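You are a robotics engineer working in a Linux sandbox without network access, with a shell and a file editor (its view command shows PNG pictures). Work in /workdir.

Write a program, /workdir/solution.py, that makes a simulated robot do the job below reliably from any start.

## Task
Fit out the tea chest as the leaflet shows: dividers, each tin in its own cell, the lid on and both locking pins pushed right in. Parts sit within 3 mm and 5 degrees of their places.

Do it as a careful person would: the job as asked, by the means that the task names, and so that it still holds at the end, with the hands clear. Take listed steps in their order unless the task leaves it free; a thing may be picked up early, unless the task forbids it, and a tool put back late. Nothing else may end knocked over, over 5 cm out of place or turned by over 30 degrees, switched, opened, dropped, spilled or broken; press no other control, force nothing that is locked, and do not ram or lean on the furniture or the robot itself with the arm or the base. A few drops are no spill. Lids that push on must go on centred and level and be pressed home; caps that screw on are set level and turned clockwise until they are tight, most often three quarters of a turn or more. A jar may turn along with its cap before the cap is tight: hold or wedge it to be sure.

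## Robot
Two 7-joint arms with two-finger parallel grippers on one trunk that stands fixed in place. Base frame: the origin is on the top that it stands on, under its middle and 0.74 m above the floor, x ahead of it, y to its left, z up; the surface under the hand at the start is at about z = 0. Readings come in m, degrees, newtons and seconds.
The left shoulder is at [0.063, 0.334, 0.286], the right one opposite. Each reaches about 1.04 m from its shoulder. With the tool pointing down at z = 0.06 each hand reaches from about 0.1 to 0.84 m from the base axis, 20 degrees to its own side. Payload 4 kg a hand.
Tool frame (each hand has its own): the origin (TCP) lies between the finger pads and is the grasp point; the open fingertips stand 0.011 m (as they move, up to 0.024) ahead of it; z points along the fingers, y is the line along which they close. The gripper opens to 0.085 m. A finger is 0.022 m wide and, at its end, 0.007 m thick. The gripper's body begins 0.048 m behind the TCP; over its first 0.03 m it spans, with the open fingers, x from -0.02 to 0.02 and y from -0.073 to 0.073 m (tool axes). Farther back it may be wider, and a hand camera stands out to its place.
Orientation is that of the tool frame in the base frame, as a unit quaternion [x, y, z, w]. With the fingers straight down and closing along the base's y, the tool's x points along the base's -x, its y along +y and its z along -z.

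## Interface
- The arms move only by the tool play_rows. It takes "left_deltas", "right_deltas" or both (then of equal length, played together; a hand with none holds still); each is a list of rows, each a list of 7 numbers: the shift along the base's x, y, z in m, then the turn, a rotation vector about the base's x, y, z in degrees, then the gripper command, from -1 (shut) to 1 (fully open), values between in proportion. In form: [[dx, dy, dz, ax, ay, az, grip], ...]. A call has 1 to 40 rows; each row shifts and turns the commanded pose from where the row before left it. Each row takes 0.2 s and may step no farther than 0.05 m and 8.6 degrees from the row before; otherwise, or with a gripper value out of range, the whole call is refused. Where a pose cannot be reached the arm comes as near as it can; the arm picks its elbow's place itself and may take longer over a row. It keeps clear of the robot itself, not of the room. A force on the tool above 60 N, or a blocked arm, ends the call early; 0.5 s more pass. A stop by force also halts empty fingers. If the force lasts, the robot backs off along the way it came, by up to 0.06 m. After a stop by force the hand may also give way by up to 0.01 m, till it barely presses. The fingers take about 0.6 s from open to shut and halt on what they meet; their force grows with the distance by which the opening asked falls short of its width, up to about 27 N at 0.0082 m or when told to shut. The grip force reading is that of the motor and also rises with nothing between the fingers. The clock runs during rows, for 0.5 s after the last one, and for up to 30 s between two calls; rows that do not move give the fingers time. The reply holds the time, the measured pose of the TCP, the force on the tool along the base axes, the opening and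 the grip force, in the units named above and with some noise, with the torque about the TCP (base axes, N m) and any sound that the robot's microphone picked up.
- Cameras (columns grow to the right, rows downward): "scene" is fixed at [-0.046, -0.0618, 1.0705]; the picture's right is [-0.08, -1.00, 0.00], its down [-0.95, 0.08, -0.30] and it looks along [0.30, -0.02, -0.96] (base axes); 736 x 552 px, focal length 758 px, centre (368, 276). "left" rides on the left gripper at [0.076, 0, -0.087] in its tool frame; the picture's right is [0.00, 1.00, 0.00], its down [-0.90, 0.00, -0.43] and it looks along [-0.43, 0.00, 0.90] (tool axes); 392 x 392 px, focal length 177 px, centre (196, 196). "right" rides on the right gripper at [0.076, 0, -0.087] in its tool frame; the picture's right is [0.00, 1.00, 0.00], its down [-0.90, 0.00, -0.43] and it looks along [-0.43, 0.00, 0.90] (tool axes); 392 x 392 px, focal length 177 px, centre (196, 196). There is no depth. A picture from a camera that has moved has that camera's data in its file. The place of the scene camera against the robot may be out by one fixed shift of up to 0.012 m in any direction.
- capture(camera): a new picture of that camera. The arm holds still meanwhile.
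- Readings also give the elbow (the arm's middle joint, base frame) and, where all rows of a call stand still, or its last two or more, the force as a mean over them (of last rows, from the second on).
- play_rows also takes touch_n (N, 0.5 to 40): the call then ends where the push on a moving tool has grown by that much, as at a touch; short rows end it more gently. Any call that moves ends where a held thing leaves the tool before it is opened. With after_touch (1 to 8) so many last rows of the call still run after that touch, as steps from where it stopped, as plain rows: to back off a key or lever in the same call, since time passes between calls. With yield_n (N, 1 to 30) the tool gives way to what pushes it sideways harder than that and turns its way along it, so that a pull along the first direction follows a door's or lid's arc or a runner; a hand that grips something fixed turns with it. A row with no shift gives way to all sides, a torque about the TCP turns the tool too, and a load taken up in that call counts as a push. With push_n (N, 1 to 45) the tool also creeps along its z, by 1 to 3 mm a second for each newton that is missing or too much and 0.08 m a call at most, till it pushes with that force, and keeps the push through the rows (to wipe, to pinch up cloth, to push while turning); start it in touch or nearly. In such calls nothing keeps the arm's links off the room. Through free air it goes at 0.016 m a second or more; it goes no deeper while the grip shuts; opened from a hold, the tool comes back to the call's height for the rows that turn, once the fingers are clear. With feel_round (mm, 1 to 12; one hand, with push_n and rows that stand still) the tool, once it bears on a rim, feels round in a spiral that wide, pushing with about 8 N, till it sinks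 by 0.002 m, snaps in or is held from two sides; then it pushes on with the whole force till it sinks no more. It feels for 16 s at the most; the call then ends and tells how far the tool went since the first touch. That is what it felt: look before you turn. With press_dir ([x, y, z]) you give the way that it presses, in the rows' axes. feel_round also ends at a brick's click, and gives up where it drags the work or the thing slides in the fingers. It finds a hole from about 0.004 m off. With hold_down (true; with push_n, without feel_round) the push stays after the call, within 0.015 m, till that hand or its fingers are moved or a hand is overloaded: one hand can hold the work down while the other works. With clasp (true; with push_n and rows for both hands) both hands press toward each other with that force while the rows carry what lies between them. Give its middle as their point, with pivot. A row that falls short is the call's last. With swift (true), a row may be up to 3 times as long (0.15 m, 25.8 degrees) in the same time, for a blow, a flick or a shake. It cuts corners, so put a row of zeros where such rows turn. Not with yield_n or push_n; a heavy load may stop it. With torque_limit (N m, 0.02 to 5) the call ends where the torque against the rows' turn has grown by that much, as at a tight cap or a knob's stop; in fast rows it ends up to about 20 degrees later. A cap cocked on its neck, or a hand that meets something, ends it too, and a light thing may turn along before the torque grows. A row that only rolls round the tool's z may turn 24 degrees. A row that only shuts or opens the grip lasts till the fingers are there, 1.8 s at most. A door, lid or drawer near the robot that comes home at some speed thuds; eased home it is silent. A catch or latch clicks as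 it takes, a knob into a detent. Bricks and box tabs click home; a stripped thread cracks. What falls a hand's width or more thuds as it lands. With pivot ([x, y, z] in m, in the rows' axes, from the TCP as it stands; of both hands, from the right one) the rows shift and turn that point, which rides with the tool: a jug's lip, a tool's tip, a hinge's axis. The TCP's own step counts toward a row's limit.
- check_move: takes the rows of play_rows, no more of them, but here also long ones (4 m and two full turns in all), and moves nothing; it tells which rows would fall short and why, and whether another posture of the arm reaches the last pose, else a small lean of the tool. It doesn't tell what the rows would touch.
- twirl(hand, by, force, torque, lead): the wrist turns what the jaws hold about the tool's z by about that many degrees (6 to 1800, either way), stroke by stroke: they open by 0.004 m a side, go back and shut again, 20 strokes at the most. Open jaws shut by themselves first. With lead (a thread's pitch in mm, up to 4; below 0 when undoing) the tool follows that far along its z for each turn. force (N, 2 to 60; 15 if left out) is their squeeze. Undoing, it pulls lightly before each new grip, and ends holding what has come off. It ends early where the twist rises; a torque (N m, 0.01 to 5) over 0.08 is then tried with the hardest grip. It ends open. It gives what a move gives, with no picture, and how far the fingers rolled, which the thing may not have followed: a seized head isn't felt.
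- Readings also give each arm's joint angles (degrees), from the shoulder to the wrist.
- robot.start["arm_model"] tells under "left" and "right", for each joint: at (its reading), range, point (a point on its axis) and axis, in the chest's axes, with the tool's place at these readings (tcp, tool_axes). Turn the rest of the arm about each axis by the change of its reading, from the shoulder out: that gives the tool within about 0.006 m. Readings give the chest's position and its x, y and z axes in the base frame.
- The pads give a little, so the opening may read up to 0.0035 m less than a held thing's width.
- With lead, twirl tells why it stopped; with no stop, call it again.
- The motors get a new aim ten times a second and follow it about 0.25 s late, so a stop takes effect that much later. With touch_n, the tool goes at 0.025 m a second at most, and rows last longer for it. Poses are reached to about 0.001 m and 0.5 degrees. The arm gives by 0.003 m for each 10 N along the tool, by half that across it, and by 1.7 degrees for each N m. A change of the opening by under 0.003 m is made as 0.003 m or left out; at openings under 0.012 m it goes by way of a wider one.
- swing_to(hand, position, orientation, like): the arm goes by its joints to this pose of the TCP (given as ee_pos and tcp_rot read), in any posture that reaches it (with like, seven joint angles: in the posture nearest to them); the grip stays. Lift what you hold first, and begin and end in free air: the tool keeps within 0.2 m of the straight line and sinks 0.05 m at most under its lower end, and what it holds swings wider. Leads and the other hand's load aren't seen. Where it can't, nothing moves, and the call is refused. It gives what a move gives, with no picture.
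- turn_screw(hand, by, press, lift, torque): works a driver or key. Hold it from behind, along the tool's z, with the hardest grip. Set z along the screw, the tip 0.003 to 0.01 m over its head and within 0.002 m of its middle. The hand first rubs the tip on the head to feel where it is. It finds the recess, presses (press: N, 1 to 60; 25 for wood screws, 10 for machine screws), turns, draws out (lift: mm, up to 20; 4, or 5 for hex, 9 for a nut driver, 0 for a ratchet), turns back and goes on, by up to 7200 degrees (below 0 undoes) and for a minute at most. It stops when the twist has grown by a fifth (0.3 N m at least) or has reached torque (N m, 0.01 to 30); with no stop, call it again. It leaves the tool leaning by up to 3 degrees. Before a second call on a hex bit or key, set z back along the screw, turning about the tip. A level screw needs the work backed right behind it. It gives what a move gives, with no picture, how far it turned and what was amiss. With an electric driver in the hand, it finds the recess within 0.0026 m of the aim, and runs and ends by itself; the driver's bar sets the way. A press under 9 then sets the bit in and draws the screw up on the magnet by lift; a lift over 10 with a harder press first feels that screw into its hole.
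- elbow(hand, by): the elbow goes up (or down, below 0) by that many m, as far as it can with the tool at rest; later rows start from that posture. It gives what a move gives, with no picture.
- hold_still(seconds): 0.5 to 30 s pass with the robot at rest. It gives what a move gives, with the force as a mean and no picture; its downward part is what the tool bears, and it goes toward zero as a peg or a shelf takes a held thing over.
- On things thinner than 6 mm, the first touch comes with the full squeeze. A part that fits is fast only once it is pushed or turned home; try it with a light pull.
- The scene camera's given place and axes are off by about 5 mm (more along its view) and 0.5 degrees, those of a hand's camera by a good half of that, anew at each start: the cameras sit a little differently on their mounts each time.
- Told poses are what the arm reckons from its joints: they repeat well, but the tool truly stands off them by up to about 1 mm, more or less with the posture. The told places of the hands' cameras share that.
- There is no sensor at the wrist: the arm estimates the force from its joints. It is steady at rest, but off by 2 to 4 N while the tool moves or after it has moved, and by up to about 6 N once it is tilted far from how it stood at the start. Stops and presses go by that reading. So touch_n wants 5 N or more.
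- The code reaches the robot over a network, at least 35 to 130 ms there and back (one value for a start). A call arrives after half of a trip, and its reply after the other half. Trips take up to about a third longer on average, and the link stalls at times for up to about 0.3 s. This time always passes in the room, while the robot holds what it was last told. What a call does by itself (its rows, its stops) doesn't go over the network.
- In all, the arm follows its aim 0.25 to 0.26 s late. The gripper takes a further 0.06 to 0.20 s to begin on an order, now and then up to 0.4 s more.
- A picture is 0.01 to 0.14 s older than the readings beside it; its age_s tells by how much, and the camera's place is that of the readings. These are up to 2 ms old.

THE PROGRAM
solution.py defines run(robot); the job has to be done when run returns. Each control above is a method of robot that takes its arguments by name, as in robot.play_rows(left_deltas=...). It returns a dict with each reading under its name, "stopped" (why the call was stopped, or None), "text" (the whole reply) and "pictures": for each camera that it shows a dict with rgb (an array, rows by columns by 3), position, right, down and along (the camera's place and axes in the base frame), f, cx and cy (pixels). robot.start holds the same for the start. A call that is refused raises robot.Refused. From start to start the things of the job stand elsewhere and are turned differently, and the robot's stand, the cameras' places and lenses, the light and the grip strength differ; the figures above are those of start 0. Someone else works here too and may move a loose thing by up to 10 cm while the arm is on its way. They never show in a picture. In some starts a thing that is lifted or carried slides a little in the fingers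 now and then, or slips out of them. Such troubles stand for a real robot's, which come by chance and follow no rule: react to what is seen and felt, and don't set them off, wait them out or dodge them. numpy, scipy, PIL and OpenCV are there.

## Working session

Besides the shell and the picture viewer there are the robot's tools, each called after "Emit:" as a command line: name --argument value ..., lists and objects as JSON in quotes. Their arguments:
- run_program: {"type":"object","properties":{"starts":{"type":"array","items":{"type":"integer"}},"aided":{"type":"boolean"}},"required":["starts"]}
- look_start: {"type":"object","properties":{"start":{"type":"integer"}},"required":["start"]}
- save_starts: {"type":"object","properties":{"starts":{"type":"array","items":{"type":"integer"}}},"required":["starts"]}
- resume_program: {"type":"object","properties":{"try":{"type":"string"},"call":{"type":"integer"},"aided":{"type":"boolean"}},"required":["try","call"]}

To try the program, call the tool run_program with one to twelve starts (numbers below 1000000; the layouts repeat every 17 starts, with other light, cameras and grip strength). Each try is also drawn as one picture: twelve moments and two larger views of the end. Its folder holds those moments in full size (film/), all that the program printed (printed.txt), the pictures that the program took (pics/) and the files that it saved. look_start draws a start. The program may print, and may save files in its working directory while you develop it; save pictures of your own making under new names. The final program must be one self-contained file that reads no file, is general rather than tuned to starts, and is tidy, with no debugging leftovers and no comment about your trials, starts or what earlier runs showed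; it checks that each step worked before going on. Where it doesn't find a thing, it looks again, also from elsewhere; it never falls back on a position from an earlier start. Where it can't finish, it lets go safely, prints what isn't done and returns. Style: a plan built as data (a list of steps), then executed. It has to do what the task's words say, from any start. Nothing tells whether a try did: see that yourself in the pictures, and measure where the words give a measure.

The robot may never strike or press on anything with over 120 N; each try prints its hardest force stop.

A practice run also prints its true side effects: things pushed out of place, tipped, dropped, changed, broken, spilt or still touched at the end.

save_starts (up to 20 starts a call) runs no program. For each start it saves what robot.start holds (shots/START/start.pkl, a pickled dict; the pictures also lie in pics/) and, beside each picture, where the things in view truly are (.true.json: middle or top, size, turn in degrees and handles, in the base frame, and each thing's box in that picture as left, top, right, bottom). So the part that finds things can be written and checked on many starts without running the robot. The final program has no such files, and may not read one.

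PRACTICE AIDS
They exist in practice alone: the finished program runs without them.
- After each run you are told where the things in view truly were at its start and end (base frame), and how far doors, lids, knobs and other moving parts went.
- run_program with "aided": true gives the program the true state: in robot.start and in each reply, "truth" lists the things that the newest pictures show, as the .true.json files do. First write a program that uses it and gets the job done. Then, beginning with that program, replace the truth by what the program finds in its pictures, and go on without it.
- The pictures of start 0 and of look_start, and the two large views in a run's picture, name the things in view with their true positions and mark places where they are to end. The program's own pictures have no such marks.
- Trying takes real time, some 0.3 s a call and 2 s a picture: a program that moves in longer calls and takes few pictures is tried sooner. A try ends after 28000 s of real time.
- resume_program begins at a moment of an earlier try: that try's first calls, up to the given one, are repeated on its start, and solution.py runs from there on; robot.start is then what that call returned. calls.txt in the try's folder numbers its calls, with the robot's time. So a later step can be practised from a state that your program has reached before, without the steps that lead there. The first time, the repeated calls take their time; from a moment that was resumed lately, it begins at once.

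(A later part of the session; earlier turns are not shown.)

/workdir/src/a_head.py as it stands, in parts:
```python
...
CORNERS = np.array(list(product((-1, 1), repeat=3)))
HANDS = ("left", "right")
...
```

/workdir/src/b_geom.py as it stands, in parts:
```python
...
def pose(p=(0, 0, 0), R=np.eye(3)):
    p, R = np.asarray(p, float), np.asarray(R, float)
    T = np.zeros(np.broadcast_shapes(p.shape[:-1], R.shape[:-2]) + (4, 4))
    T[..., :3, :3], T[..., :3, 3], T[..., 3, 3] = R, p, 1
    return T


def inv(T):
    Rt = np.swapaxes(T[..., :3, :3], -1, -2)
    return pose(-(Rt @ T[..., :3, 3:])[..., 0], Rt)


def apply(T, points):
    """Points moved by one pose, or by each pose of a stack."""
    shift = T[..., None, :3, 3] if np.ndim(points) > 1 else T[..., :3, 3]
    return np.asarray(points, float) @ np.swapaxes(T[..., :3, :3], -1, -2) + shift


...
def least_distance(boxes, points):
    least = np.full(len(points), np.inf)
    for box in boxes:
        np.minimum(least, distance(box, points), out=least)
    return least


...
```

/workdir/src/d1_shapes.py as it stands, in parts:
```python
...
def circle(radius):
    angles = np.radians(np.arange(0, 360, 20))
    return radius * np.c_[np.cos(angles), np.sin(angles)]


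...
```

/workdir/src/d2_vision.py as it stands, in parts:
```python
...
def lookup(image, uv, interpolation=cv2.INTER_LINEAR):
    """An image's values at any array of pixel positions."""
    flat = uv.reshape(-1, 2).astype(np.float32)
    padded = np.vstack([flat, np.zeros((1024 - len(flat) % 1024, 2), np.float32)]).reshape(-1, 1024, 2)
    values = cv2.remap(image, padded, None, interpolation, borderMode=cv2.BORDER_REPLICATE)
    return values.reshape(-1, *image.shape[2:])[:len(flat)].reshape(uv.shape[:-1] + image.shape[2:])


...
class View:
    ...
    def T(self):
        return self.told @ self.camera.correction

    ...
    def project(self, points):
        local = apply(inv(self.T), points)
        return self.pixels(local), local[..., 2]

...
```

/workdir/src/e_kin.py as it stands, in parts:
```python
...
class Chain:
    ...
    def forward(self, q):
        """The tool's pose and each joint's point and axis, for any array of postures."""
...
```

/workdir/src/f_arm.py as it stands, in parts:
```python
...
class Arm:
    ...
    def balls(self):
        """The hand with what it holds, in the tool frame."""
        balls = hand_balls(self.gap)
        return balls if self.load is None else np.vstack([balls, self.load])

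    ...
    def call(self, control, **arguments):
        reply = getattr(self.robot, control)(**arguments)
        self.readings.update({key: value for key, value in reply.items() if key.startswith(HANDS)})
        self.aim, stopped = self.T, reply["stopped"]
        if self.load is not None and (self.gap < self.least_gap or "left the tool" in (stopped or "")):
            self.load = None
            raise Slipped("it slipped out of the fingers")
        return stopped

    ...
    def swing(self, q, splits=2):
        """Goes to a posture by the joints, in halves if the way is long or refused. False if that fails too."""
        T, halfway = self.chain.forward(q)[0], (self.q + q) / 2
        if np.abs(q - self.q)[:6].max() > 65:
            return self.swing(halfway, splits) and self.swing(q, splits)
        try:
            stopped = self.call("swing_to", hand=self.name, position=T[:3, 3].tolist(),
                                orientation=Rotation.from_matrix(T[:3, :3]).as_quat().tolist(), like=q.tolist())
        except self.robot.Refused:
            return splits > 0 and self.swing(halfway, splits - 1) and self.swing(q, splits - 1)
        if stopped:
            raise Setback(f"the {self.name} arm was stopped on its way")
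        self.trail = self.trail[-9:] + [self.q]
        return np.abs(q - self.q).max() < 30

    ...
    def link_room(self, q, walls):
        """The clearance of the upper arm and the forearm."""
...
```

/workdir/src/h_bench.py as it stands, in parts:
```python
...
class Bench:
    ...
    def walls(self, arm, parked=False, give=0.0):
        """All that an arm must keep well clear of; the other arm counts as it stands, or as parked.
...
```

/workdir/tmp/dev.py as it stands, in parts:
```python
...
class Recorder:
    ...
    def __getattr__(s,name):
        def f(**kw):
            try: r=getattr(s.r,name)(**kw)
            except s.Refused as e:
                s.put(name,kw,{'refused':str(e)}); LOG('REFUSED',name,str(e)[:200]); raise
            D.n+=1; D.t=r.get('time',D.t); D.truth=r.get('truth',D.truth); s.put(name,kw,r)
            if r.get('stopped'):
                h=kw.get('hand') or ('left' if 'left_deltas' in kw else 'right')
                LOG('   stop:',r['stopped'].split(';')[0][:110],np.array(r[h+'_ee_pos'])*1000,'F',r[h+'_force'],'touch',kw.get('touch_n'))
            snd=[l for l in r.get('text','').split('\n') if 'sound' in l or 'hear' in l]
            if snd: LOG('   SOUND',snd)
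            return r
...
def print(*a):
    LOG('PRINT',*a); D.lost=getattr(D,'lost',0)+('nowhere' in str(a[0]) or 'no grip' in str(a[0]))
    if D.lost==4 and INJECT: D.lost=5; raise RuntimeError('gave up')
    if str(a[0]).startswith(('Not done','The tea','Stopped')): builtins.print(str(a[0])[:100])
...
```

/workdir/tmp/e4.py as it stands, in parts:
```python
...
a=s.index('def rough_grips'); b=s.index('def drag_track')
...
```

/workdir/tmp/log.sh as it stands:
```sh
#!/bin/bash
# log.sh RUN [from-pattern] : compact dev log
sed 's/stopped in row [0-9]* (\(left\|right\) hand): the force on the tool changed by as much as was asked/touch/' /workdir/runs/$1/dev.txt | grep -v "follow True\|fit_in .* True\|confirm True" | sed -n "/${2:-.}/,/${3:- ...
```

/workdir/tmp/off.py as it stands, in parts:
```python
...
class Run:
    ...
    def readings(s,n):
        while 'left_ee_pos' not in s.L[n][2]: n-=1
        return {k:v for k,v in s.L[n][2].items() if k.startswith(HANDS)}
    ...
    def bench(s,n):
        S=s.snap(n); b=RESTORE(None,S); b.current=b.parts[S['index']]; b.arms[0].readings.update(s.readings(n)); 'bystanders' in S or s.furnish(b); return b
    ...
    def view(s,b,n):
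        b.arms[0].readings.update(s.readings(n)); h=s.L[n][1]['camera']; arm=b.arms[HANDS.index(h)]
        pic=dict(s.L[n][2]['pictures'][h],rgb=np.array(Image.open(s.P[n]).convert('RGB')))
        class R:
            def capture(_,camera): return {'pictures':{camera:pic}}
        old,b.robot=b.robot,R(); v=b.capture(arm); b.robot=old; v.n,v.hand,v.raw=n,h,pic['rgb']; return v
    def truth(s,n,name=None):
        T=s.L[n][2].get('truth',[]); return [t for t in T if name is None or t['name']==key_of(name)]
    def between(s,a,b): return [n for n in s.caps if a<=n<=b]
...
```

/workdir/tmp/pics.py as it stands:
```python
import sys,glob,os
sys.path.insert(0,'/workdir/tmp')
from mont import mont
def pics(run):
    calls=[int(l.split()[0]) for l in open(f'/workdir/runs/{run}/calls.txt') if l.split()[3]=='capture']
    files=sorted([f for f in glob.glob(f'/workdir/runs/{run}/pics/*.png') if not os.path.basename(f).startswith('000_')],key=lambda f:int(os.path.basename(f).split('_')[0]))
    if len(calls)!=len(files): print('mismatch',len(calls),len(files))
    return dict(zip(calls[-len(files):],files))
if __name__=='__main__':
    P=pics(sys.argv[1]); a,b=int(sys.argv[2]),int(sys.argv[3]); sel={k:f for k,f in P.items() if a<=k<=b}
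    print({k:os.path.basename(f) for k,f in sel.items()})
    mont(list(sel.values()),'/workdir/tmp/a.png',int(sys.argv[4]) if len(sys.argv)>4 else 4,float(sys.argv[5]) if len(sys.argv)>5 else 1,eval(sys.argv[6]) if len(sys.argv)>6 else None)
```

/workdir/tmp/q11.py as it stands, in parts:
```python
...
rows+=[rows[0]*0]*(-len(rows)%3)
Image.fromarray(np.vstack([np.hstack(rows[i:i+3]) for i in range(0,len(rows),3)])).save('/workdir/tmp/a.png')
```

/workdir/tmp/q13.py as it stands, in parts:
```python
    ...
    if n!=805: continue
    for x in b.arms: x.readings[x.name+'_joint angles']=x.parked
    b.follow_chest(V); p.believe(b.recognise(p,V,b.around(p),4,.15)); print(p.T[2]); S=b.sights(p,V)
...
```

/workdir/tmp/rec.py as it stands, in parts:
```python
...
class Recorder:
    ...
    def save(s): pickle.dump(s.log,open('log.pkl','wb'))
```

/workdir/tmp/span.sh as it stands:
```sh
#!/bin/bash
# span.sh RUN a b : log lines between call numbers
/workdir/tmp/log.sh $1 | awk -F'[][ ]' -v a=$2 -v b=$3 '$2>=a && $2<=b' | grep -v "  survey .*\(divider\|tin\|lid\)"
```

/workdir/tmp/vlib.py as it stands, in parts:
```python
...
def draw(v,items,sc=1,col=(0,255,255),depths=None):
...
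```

```bash
cd /workdir/tmp && grep -h "bystander\|calibrate" ../runs/021_start67/dev.txt | cut -c1-150; grep -n "stop:\|PRINT" ../runs/021_start67/dev.txt | tail -22 | cut -c1-230; cat > q14.py <<'EOF'
from off import *
R=Run(sys.argv[1])
for n,(name,kw,r) in enumerate(R.L):
    if r.get('stopped') and 'as was asked' not in r['stopped'] and 'left the tool' not in r['stopped']:
        b=R.bench(n); h=kw.get('hand') or ('left' if 'left_deltas' in kw else 'right'); a=b.arms[HANDS.index(h)]; L=b.bystanders[0].T@pose((-.0965,0,.0135)); B=a.balls(); P=apply(a.T,B[:,:3])
        d=least_distance(b.furniture,P)-B[:,3]; i=d.argmin(); pts=a.chain.forward(a.q)[1]
        print(n,name,r['stopped'][:100],'\n  tcp in leaflet',apply(inv(L),a.T[:3,3])*1000,'z axis',a.T[:3,2],'F',r[h+'_force'],'torque',r[h+'_torque'],'\n  nearest ball',B[i]*1000,apply(inv(L),P[i])*1000,'d %.0f'%(d[i]*1000),'link room %.0f'%(a.link_room(a.q,b.walls(a))*1000),'wrist',apply(inv(L),pts[5])*1000,'elbow',apply(inv(L),pts[3])*1000)
        if name=='swing_to': print('  goal',apply(inv(L),np.array(kw['position']))*1000,'from',apply(inv(L),np.array(R.readings(n-1)[h+'_ee_pos']))*1000,np.array(R.readings(n-1)[h+'_joint angles']),'->',np.round(kw['like']),'at',a.q)
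EOF
python3 q14.py 021_start67 | head -24;  python3 q14.py 021_start71
```

```text
[28 69s c5] calibrate left [ 2.8 -1.7 -0.1] [0.15, 0.09, -0.01] chest [ 333.5 -174.4    0. ] y-0.1 t0.0
[46 120s c9] calibrate right [-0.6  0.2 -4.3] [0.21, 0.04, -0.03] chest [ 333.9 -174.8    0. ] y-0.2 t0.0
[49 135s c11] bystander [ 283.9 -431.2   42.9] y6.7 t0.0
[52 152s c12] bystander [290.    1.7 -13.4] y0.9 t0.0
263:[1072 2227s c293] PRINT right pin: no two views of it agree
273:[1175 2459s c338] PRINT right pin: no two views of it agree
280:[1253 2646s c371] PRINT right pin: no two views of it agree
289:[1356 2879s c412] PRINT right pin: no two views of it agree
300:[1458 3105s c453] PRINT right pin: no two views of it agree
305:[1527 3259s c482] PRINT right pin: it is nowhere to be seen
319:[1655 3572s c548] PRINT right pin: no two views of it agree
327:[1736 3768s c587] PRINT right pin: no two views of it agree
335:[1802 3907s c614]    stop: stopped (left hand): the force on the tool passed its limit at 80 N (the readings are from after the stop) [633.4 126.1 189.6] F [-4.6, 2.1, 9.4] touch None
336:[1802 3907s c614] PRINT right pin: the left arm was stopped on its way
337:[1803 3908s c614]    stop: stopped (left hand): the force on the tool passed its limit at 76 N (the readings are from after the stop) [637.5 122.  191.3] F [-5.5, 1.0, 7.3] touch None
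338:[1803 3908s c614] PRINT right pin: the left arm was stopped on its way
339:[1804 3910s c615]    stop: stopped (left hand): the force on the tool passed its limit at 65 N (the readings are from after the stop) [639.6 118.1 190.7] F [-3.8, 1.3, 6.9] touch None
340:[1804 3910s c615] PRINT right pin: the left arm was stopped on its way
341:[1805 3911s c615]    stop: stopped (left hand): the force on the tool passed its limit at 60 N (the readings are from after the stop) [640.1 115.3 191.2] F [-3.7, 0.5, 2.6] touch None
342:[1805 3911s c615] PRINT right pin: the left arm was stopped on its way
343:[1806 3913s c615]    stop: stopped (left hand): the force on the tool passed its limit at 66 N (the readings are from after the stop) [641.2 113.4 188.3] F [-7.1, 1.6, 7.4] touch None
344:[1806 3913s c615] PRINT right pin: the left arm was stopped on its way
345:[1807 3914s c616]    stop: stopped (left hand): the force on the tool passed its limit at 60 N (the readings are from after the stop) [640.8 111.9 186.5] F [-5.5, 2.1, 8.7] touch None
346:[1807 3914s c616] PRINT right pin: the left arm was stopped on its way
354:[1889 4104s c650] PRINT right pin: no two views of it agree
356:[1890 4108s c650] PRINT Not done: right pin, left pin
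1802 swing_to stopped (left hand): the force on the tool passed its limit at 80 N (the readings are from after the 
  tcp in leaflet [109.84 299.81 189.53] z axis [ 0.21 -0.19 -0.96] F [-4.6, 2.1, 9.4] torque [-0.07, 0.11, -0.2] 
  nearest ball [  7.   68.  -38.6   8. ] [162.49 280.89 244.61] d 40 link room 40 wrist [ 46.88 358.88 486.27] elbow [-220.78  447.67  625.49]
  goal [114.89 299.95 138.05] from [ 60.76 324.94 258.03] [ 15.1  29.8  -0.3  76.4  -6.5  66.2 -73.9] -> [ 16.  44.  -0.  74.  -7.  55. -73.] at [ 15.3  36.2  -0.9  80.1  -8.7  49.5 -71.8]
1803 swing_to stopped (left hand): the force on the tool passed its limit at 76 N (the readings are from after the 
  tcp in leaflet [113.89 295.66 191.23] z axis [ 0.22 -0.19 -0.96] F [-5.5, 1.0, 7.3] torque [-0.12, -0.15, -0.02] 
  nearest ball [  7.   68.  -38.6   8. ] [165.59 276.74 247.19] d 36 link room 40 wrist [ 47.19 356.06 486.79] elbow [-220.64  445.82  625.04]
  goal [114.89 299.95 138.05] from [109.84 299.81 189.53] [ 15.3  36.2  -0.9  80.1  -8.7  49.5 -71.8] -> [ 16.  44.  -0.  74.  -7.  55. -73.] at [ 15.7  36.3  -0.7  79.8  -8.9  49.  -71.5]
1804 swing_to stopped (left hand): the force on the tool passed its limit at 65 N (the readings are from after the 
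  tcp in leaflet [115.94 291.73 190.63] z axis [ 0.23 -0.19 -0.96] F [-3.8, 1.3, 6.9] torque [-0.26, 0.23, -0.21] 
  nearest ball [  7.   68.  -38.6   8. ] [167.06 272.4  246.98] d 35 link room 40 wrist [ 46.65 352.1  486.31] elbow [-220.75  443.12  624.59]
  goal [114.89 299.95 138.05] from [113.89 295.66 191.23] [ 15.7  36.3  -0.7  79.8  -8.9  49.  -71.5] -> [ 16.  44.  -0.  74.  -7.  55. -73.] at [ 16.3  36.4  -0.4  79.7  -8.9  48.3 -71.5]
1805 swing_to stopped (left hand): the force on the tool passed its limit at 60 N (the readings are from after the 
  tcp in leaflet [116.4  288.92 191.13] z axis [ 0.21 -0.19 -0.96] F [-3.7, 0.5, 2.6] torque [-0.05, 0.21, -0.15] 
  nearest ball [  7.   68.  -38.6   8. ] [168.22 269.24 246.72] d 34 link room 40 wrist [ 51.36 348.84 487.6 ] elbow [-217.71  440.81  621.94]
  goal [114.89 299.95 138.05] from [115.94 291.73 190.63] [ 16.3  36.4  -0.4  79.7  -8.9  48.3 -71.5] -> [ 16.  44.  -0.  74.  -7.  55. -73.] at [ 16.6  37.   -0.2  78.3  -9.   49.9 -71.6]
1806 swing_to stopped (left hand): the force on the tool passed its limit at 66 N (the readings are from after the 
  tcp in leaflet [117.48 287.01 188.23] z axis [ 0.23 -0.19 -0.95] F [-7.1, 1.6, 7.4] torque [-0.15, -0.4, -0.16] 
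  nearest ball [  7.   68.  -38.6   8. ] [168.11 266.97 244.78] d 34 link room 40 wrist [ 47.7  348.18 484.  ] elbow [-219.19  439.89  622.81]
  goal [114.89 299.95 138.05] from [116.4  288.92 191.13] [ 16.6  37.   -0.2  78.3  -9.   49.9 -71.6] -> [ 16.  44.  -0.  74.  -7.  55. -73.] at [ 16.9  36.8   0.   79.4  -9.2  48.1 -71. ]
1807 swing_to stopped (left hand): the force on the tool passed its limit at 60 N (the readings are from after the 
  tcp in leaflet [117.06 285.52 186.43] z axis [ 0.21 -0.19 -0.96] F [-5.5, 2.1, 8.7] torque [-0.29, -0.27, 0.06] 
  nearest ball [  7.   68.  -38.6   8. ] [168.71 265.15 241.93] d 33 link room 40 wrist [ 53.41 346.79 482.93] elbow [-214.61  438.9   619.26]
  goal [114.89 299.95 138.05] from [117.48 287.01 188.23] [ 16.9  36.8   0.   79.4  -9.2  48.1 -71. ] -> [ 16.  44.  -0.  74.  -7.  55. -73.] at [ 16.8  37.6  -0.1  78.1  -9.4  49.9 -70.7]
634 play_rows stopped in row 4 (left hand): the force on the tool passed its limit at 68 N (the readings are from  
  tcp in leaflet [ 20.23 288.84  84.9 ] z axis [-0.  0. -1.] F [-1.2, -0.6, 0.6] torque [0.08, -0.09, -0.11] 
  nearest ball [  7.    44.5  -27.49   8.  ] [ 27.29 244.23 112.2 ] d 39 link room 40 wrist [ 21.04 288.07 394.33] elbow [-200.51  403.38  585.33]
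```

```bash
cd /workdir/tmp && grep -h "bystander" ../runs/02[01]*/dev.txt ../runs/019*/dev.txt | awk 'NR%2==0' | sed 's/.*bystander//' > /tmp/l.txt; ls -d ../runs/02[01]* ../runs/019* >/dev/null; for r in $(ls -d ../runs/019* ../runs/020* ../runs/021*); do s=${r##*start}; echo "L$((s%17)) s$s $(grep -h bystander $r/dev.txt | tail -1 | sed 's/.*bystander//')"; done | sort -V | paste - - ; cat > v8.py <<'EOF'
from off import *
ims=[]
for a in sys.argv[1:]:
    run,lo,hi=a.split(':'); R=Run(run); b=R.bench(int(lo)); box=b.furniture[-1]; C=apply(box.T,CORNERS[1::2]*box.half)[[0,1,3,2,0]]
    P=np.vstack([np.linspace(p,q,40) for p,q in zip(C,C[1:])])
    for k in R.between(int(lo),int(hi))[:3]:
        v=R.view(b,k); im=draw(v,[],1).copy(); uv,z=v.project(P)
        for u,w in uv[z>.02].astype(int): cv2.circle(im,(int(u),int(w)),1,(255,0,255),-1)
        cv2.putText(im,f'{run[-2:]}:{k}',(3,14),0,.5,(255,255,0)); ims.append(im)
ims+=[ims[0]*0]*(-len(ims)%3)
Image.fromarray(np.vstack([np.hstack(ims[i:i+3]) for i in range(0,len(ims),3)])).save('/workdir/tmp/a.png')
EOF
python3 v8.py 021_start67:1795:1801 021_start71:622:640
```

```text
L0 s17  [282.8  31.  -13.4] y-0.1 t0.0	L0 s34  [283.3  30.7 -13.4] y-0.6 t0.0
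L1 s18  [281.2 -41.4 -13.5] y2.4 t0.0	L2 s19  [281.   30.7 -13.4] y-0.9 t0.0
L3 s37  [290.9 -22.2 -13.4] y0.7 t0.0	L3 s71  [292.2 -23.2 -13.4] y0.4 t0.0
L4 s21  [292.1 -34.3 -13.4] y-0.2 t0.0	L5 s56  [278.7 -14.  -13.4] y-3.1 t0.0
L5 s73  [278.6 -14.4 -13.3] y-3.1 t0.0	L6 s40  [293.2 111.8 -13.4] y0.7 t0.0
L6 s57  [293.  111.8 -13.4] y0.8 t0.0	L7 s24  [274.2 -18.4 -13.4] y-0.2 t0.0
L8 s59  [284.9  -1.7 -13.4] y-0.5 t0.0	L9 s26  [285.4  22.6 -13.4] y-0.7 t0.0
L10 s61  [287.1  -9.6 -13.4] y1.6 t0.0	L10 s78  [289.2  -9.7 -13.4] y1.5 t0.0
L11 s62  [290.8 -70.3 -13.5] y-1.1 t0.0	L11 s79  [291.6 -71.5 -13.4] y-1.4 t0.0
L12 s29  [276.2  40.6 -13.4] y-2.6 t0.0	L13 s30  [293.4  18.1 -13.4] y1.8 t0.0
L13 s47  [294.1  16.7 -13.5] y1.7 t0.0	L14 s31  [284.7   7.9 -13.3] y-1.3 t0.0
L15 s66  [284.7  16.1 -13.4] y-0.5 t0.0	L16 s67  [290.    1.7 -13.4] y0.9 t0.0
```

View /workdir/tmp/a.png

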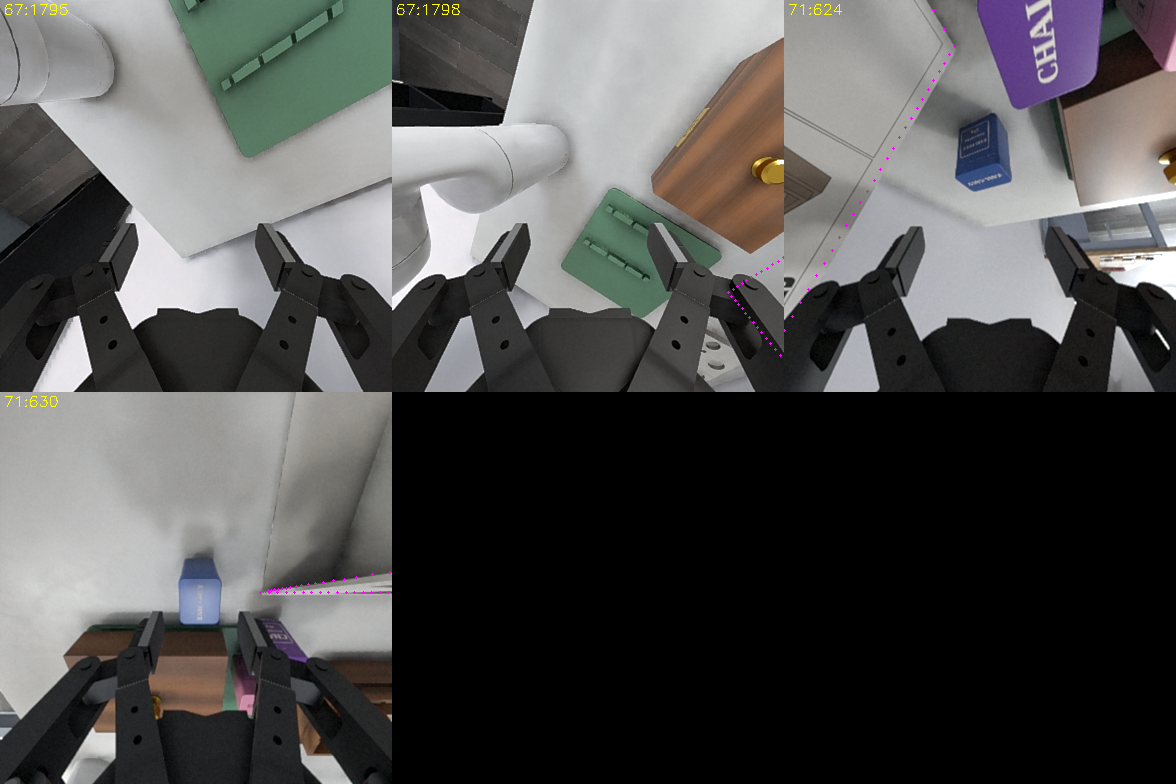

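```bash
cd /workdir/tmp && python3 v8.py 021_start67:50:56 021_start67:1808:1816; cp a.png b.png; sed -n '/^634 /,/^637 /p;/^63[0-3] /p' ../runs/021_start71/calls.txt | cut -c1-200; ./span.sh 021_start71 620 650 | cut -c1-250; python3 - <<'EOF'
from off import *
R=Run('021_start71')
for n in range(629,640):
    name,kw,r=R.L[n]
    print(n,name,{k:(np.round(np.sum(v,0),3).tolist(),len(v)) if k.endswith('deltas') else v for k,v in kw.items() if k not in('like','orientation')},r.get('left_ee_pos'),r.get('left_force'),r.get('left_finger_gap'),r.get('left_joint angles'),[t['centre'] for t in R.truth(n,'blue tin')],(r.get('stopped') or '')[:300])
print(R.readings(634))
EOF
```

```text
630 1388.2 s capture
631 1389.3 s play_rows
632 1391.5 s play_rows
633 1393.3 s play_rows
634 1394.7 s play_rows
635 1395.8 s play_rows
636 1397.6 s play_rows
637 1399.4 s play_rows
[624 1378s c132] locate [549.5  90.3  31.5] y0.4 t0.0 2 views merit 0.63 | truth d=[ 0.5  0.3 -0.5] y0.0 t0
[624 1378s c132] choose left cost 0.8 tilts 0/0 w37 open55 drop0 home=True [ 379.6 -174.4   41.5] y-90.0 t0.0 
[633 1393s c132] grasped gap 36.7 held-nominal [ 0.3  0.  -0.6] | truth d=[ 0.5 -0.2 -0.5] y0.0 t0
[634 1395s c132]    stop: stopped in row 4 (left hand): the force on the tool passed its limit at 68 N (the readings are from after the  [548.6  90.3  85. ] F [-1.2, -0.6
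[635 1396s c132] RECOVER Slipped('it slipped out of the fingers')
[638 1400s c132] PRINT blue tin: it slipped out of the fingers
[643 1408s c134] locate [549.2  77.6  31.5] y-179.2 t0.0 2 views merit 0.39 | truth d=[ 0.2 -0.4 -0.5] y0.0 t0
[643 1408s c134] choose right cost 0.8 tilts 0/0 w37 open55 drop0 home=True [ 379.6 -174.4   41.5] y90.0 t0.0 
629 play_rows {'left_deltas': ([0.0, 0.0, -0.0, -0.051, -0.052, 0.015, 0.588], 2), 'touch_n': 10} [0.55, 0.0905, 0.1113] [-1.0, -0.9, 1.6] 0.0547 [26.1, 42.3, 0.4, 81.9, -0.5, 55.5, -25.8] [[0.549, 0.09, 0.032]] 
630 capture {'camera': 'left'} None None None None [[0.549, 0.09, 0.032]] 
631 play_rows {'left_deltas': ([-0.0, -0.0, 0.0, 0.103, 0.103, -0.057, 0.588], 2)} [0.5499, 0.0904, 0.1112] [-1.3, -1.0, 1.7] 0.0547 [26.1, 42.3, 0.4, 81.9, -0.5, 55.5, -25.8] [[0.549, 0.09, 0.032]] 
632 play_rows {'left_deltas': ([-0.0, -0.0, -0.04, 0.103, 0.103, -0.017, 0.588], 2), 'touch_n': 9} [0.5492, 0.0907, 0.0718] [-1.2, -0.2, 1.8] 0.0547 [26.3, 45.7, 0.6, 83.4, -0.4, 51.1, -25.9] [[0.549, 0.09, 0.032]] 
633 play_rows {'left_deltas': ([0.0, 0.0, 0.0, 0.0, 0.0, 0.0, -2.0], 2)} [0.5492, 0.0907, 0.0721] [-1.3, 0.0, 2.0] 0.0367 [26.3, 45.7, 0.6, 83.4, -0.4, 51.1, -26.0] [[0.549, 0.091, 0.032]] 
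634 play_rows {'left_deltas': ([0.0, 0.0, 0.025, 0.0, 0.0, 0.0, -5.0], 5), 'touch_n': 18} [0.5486, 0.0903, 0.085] [-1.2, -0.6, 0.6] 0.0372 [26.4, 44.6, 0.6, 82.8, -0.4, 52.8, -26.1] [[0.549, 0.091, 0.032]] stopped in row 4 (left hand): the force on the tool passed its limit at 68 N (the readings are from after the stop); the commanded pose is now the measured one
635 play_rows {'left_deltas': ([0.001, 0.0, -0.013, -0.115, -0.0, 0.0, -3.0], 3)} [0.5542, 0.0887, 0.0866] [-0.1, -1.0, 23.5] 0.0 [26.2, 44.6, 0.6, 82.4, -0.5, 52.3, -26.0] [[0.553, 0.076, 0.031]] 
636 play_rows {'left_deltas': ([0.0, 0.0, 0.0, 0.0, 0.0, 0.0, -1.529], 2)} [0.5544, 0.0885, 0.0874] [-0.2, 0.0, 1.2] 0.01 [26.2, 44.6, 0.6, 82.3, -0.5, 52.5, -25.9] [[0.553, 0.076, 0.031]] 
637 play_rows {'left_deltas': ([-0.0, 0.0, 0.03, 0.0, 0.0, 0.0, -1.529], 2), 'touch_n': 10} [0.5482, 0.091, 0.1014] [0.1, 0.1, 0.6] 0.01 [26.4, 42.9, 0.7, 82.6, -0.4, 54.3, -26.1] [[0.549, 0.078, 0.032]] 
638 play_rows {'left_deltas': ([0.0, 0.0, 0.029, 0.0, 0.0, 0.0, -1.529], 2)} [0.5488, 0.0914, 0.1296] [-0.6, -0.1, 0.0] 0.01 [26.4, 40.8, 0.7, 80.8, -0.3, 58.1, -26.1] [[0.549, 0.078, 0.032]] 
639 play_rows {'left_deltas': ([0.0, 0.0, 0.0, 0.0, 0.0, 0.0, 2.0], 2)} [0.5487, 0.0914, 0.1294] [-1.2, -0.3, 1.3] 0.0852 [26.0, 41.0, 0.5, 80.6, -0.6, 58.5, -25.7] [[0.549, 0.078, 0.032]] 
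{'left_ee_pos': [0.5486, 0.0903, 0.085], 'left_tcp_rot': [1.0, 0.003, -0.001, -0.002], 'left_force': [-1.2, -0.6, 0.6], 'left_torque': [0.08, -0.09, -0.11], 'left_finger_gap': 0.0372, 'left_grip_force': 0.1, 'left_joint angles': [26.4, 44.6, 0.6, 82.8, -0.4, 52.8, -26.1], 'left_elbow': [0.3272, 0.2028, 0.585], 'right_ee_pos': [0.4711, -0.3286, 0.8914], 'right_tcp_rot': [0.764, 0.067, 0.639, 0.057], 'right_force': [-2.7, -1.8, -1.5], 'right_torque': [0.14, 0.0, 0.5], 'right_finger_gap': 0.0852, 'right_grip_force': 0.0, 'right_joint angles': [0.2, -11.8, 0.0, 49.6, 0.3, 62.4, 9.9], 'right_elbow': [-0.026, -0.336, 0.6981], "left joints allow a turn about the tool's z of": [240.0, -190.0]}
```

View /workdir/tmp/b.png

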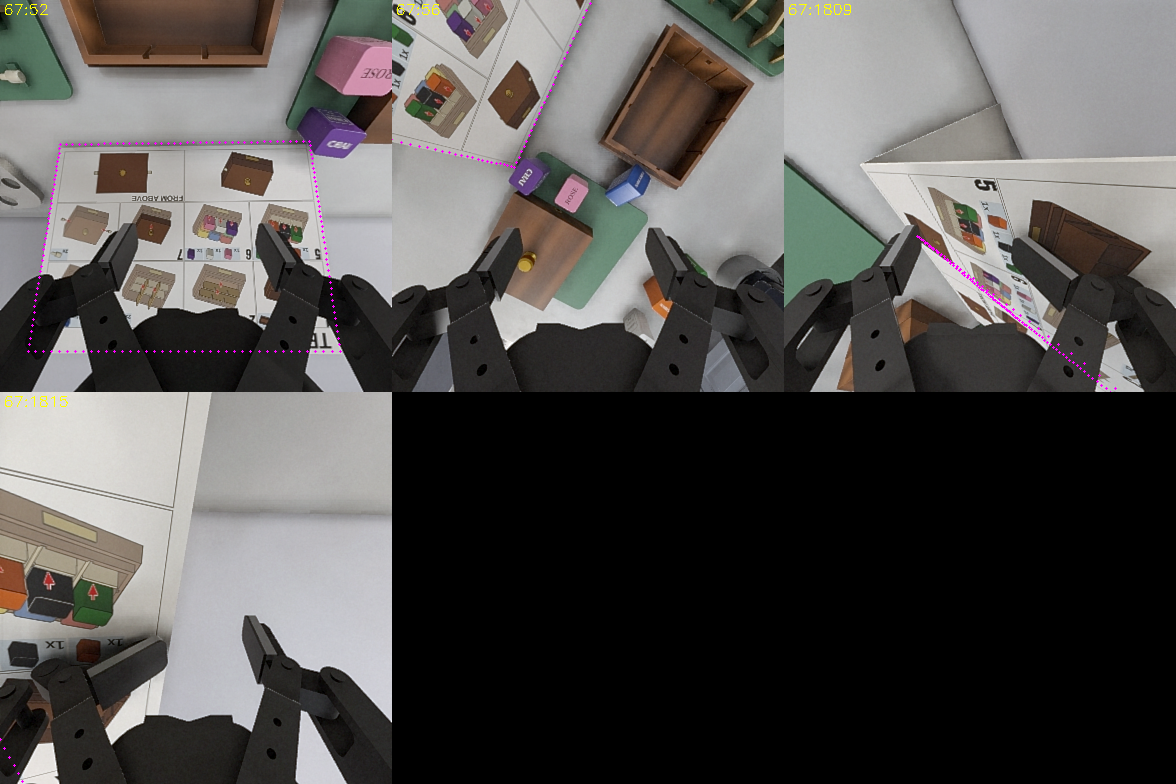

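```bash
cd /workdir && ls && ls runs | tail -20 && wc -l src/*.py
```

```text
bak
pics
runs
shots
solution.py
src
start0
tmp
019_start62
019_start66
020_start18
020_start19
020_start21
020_start24
020_start26
020_start29
020_start31
020_start59
021_start34
021_start47
021_start57
021_start67
021_start71
021_start73
021_start78
021_start79
022_start103
022_start110
    27 src/a_head.py
   153 src/b_geom.py
    57 src/c_hand.py
   162 src/d1_shapes.py
   403 src/d2_vision.py
    83 src/e_kin.py
   224 src/f_arm.py
   152 src/g_parts.py
   470 src/h_bench.py
   351 src/i_choose.py
   388 src/j_fit.py
  2470 total
```

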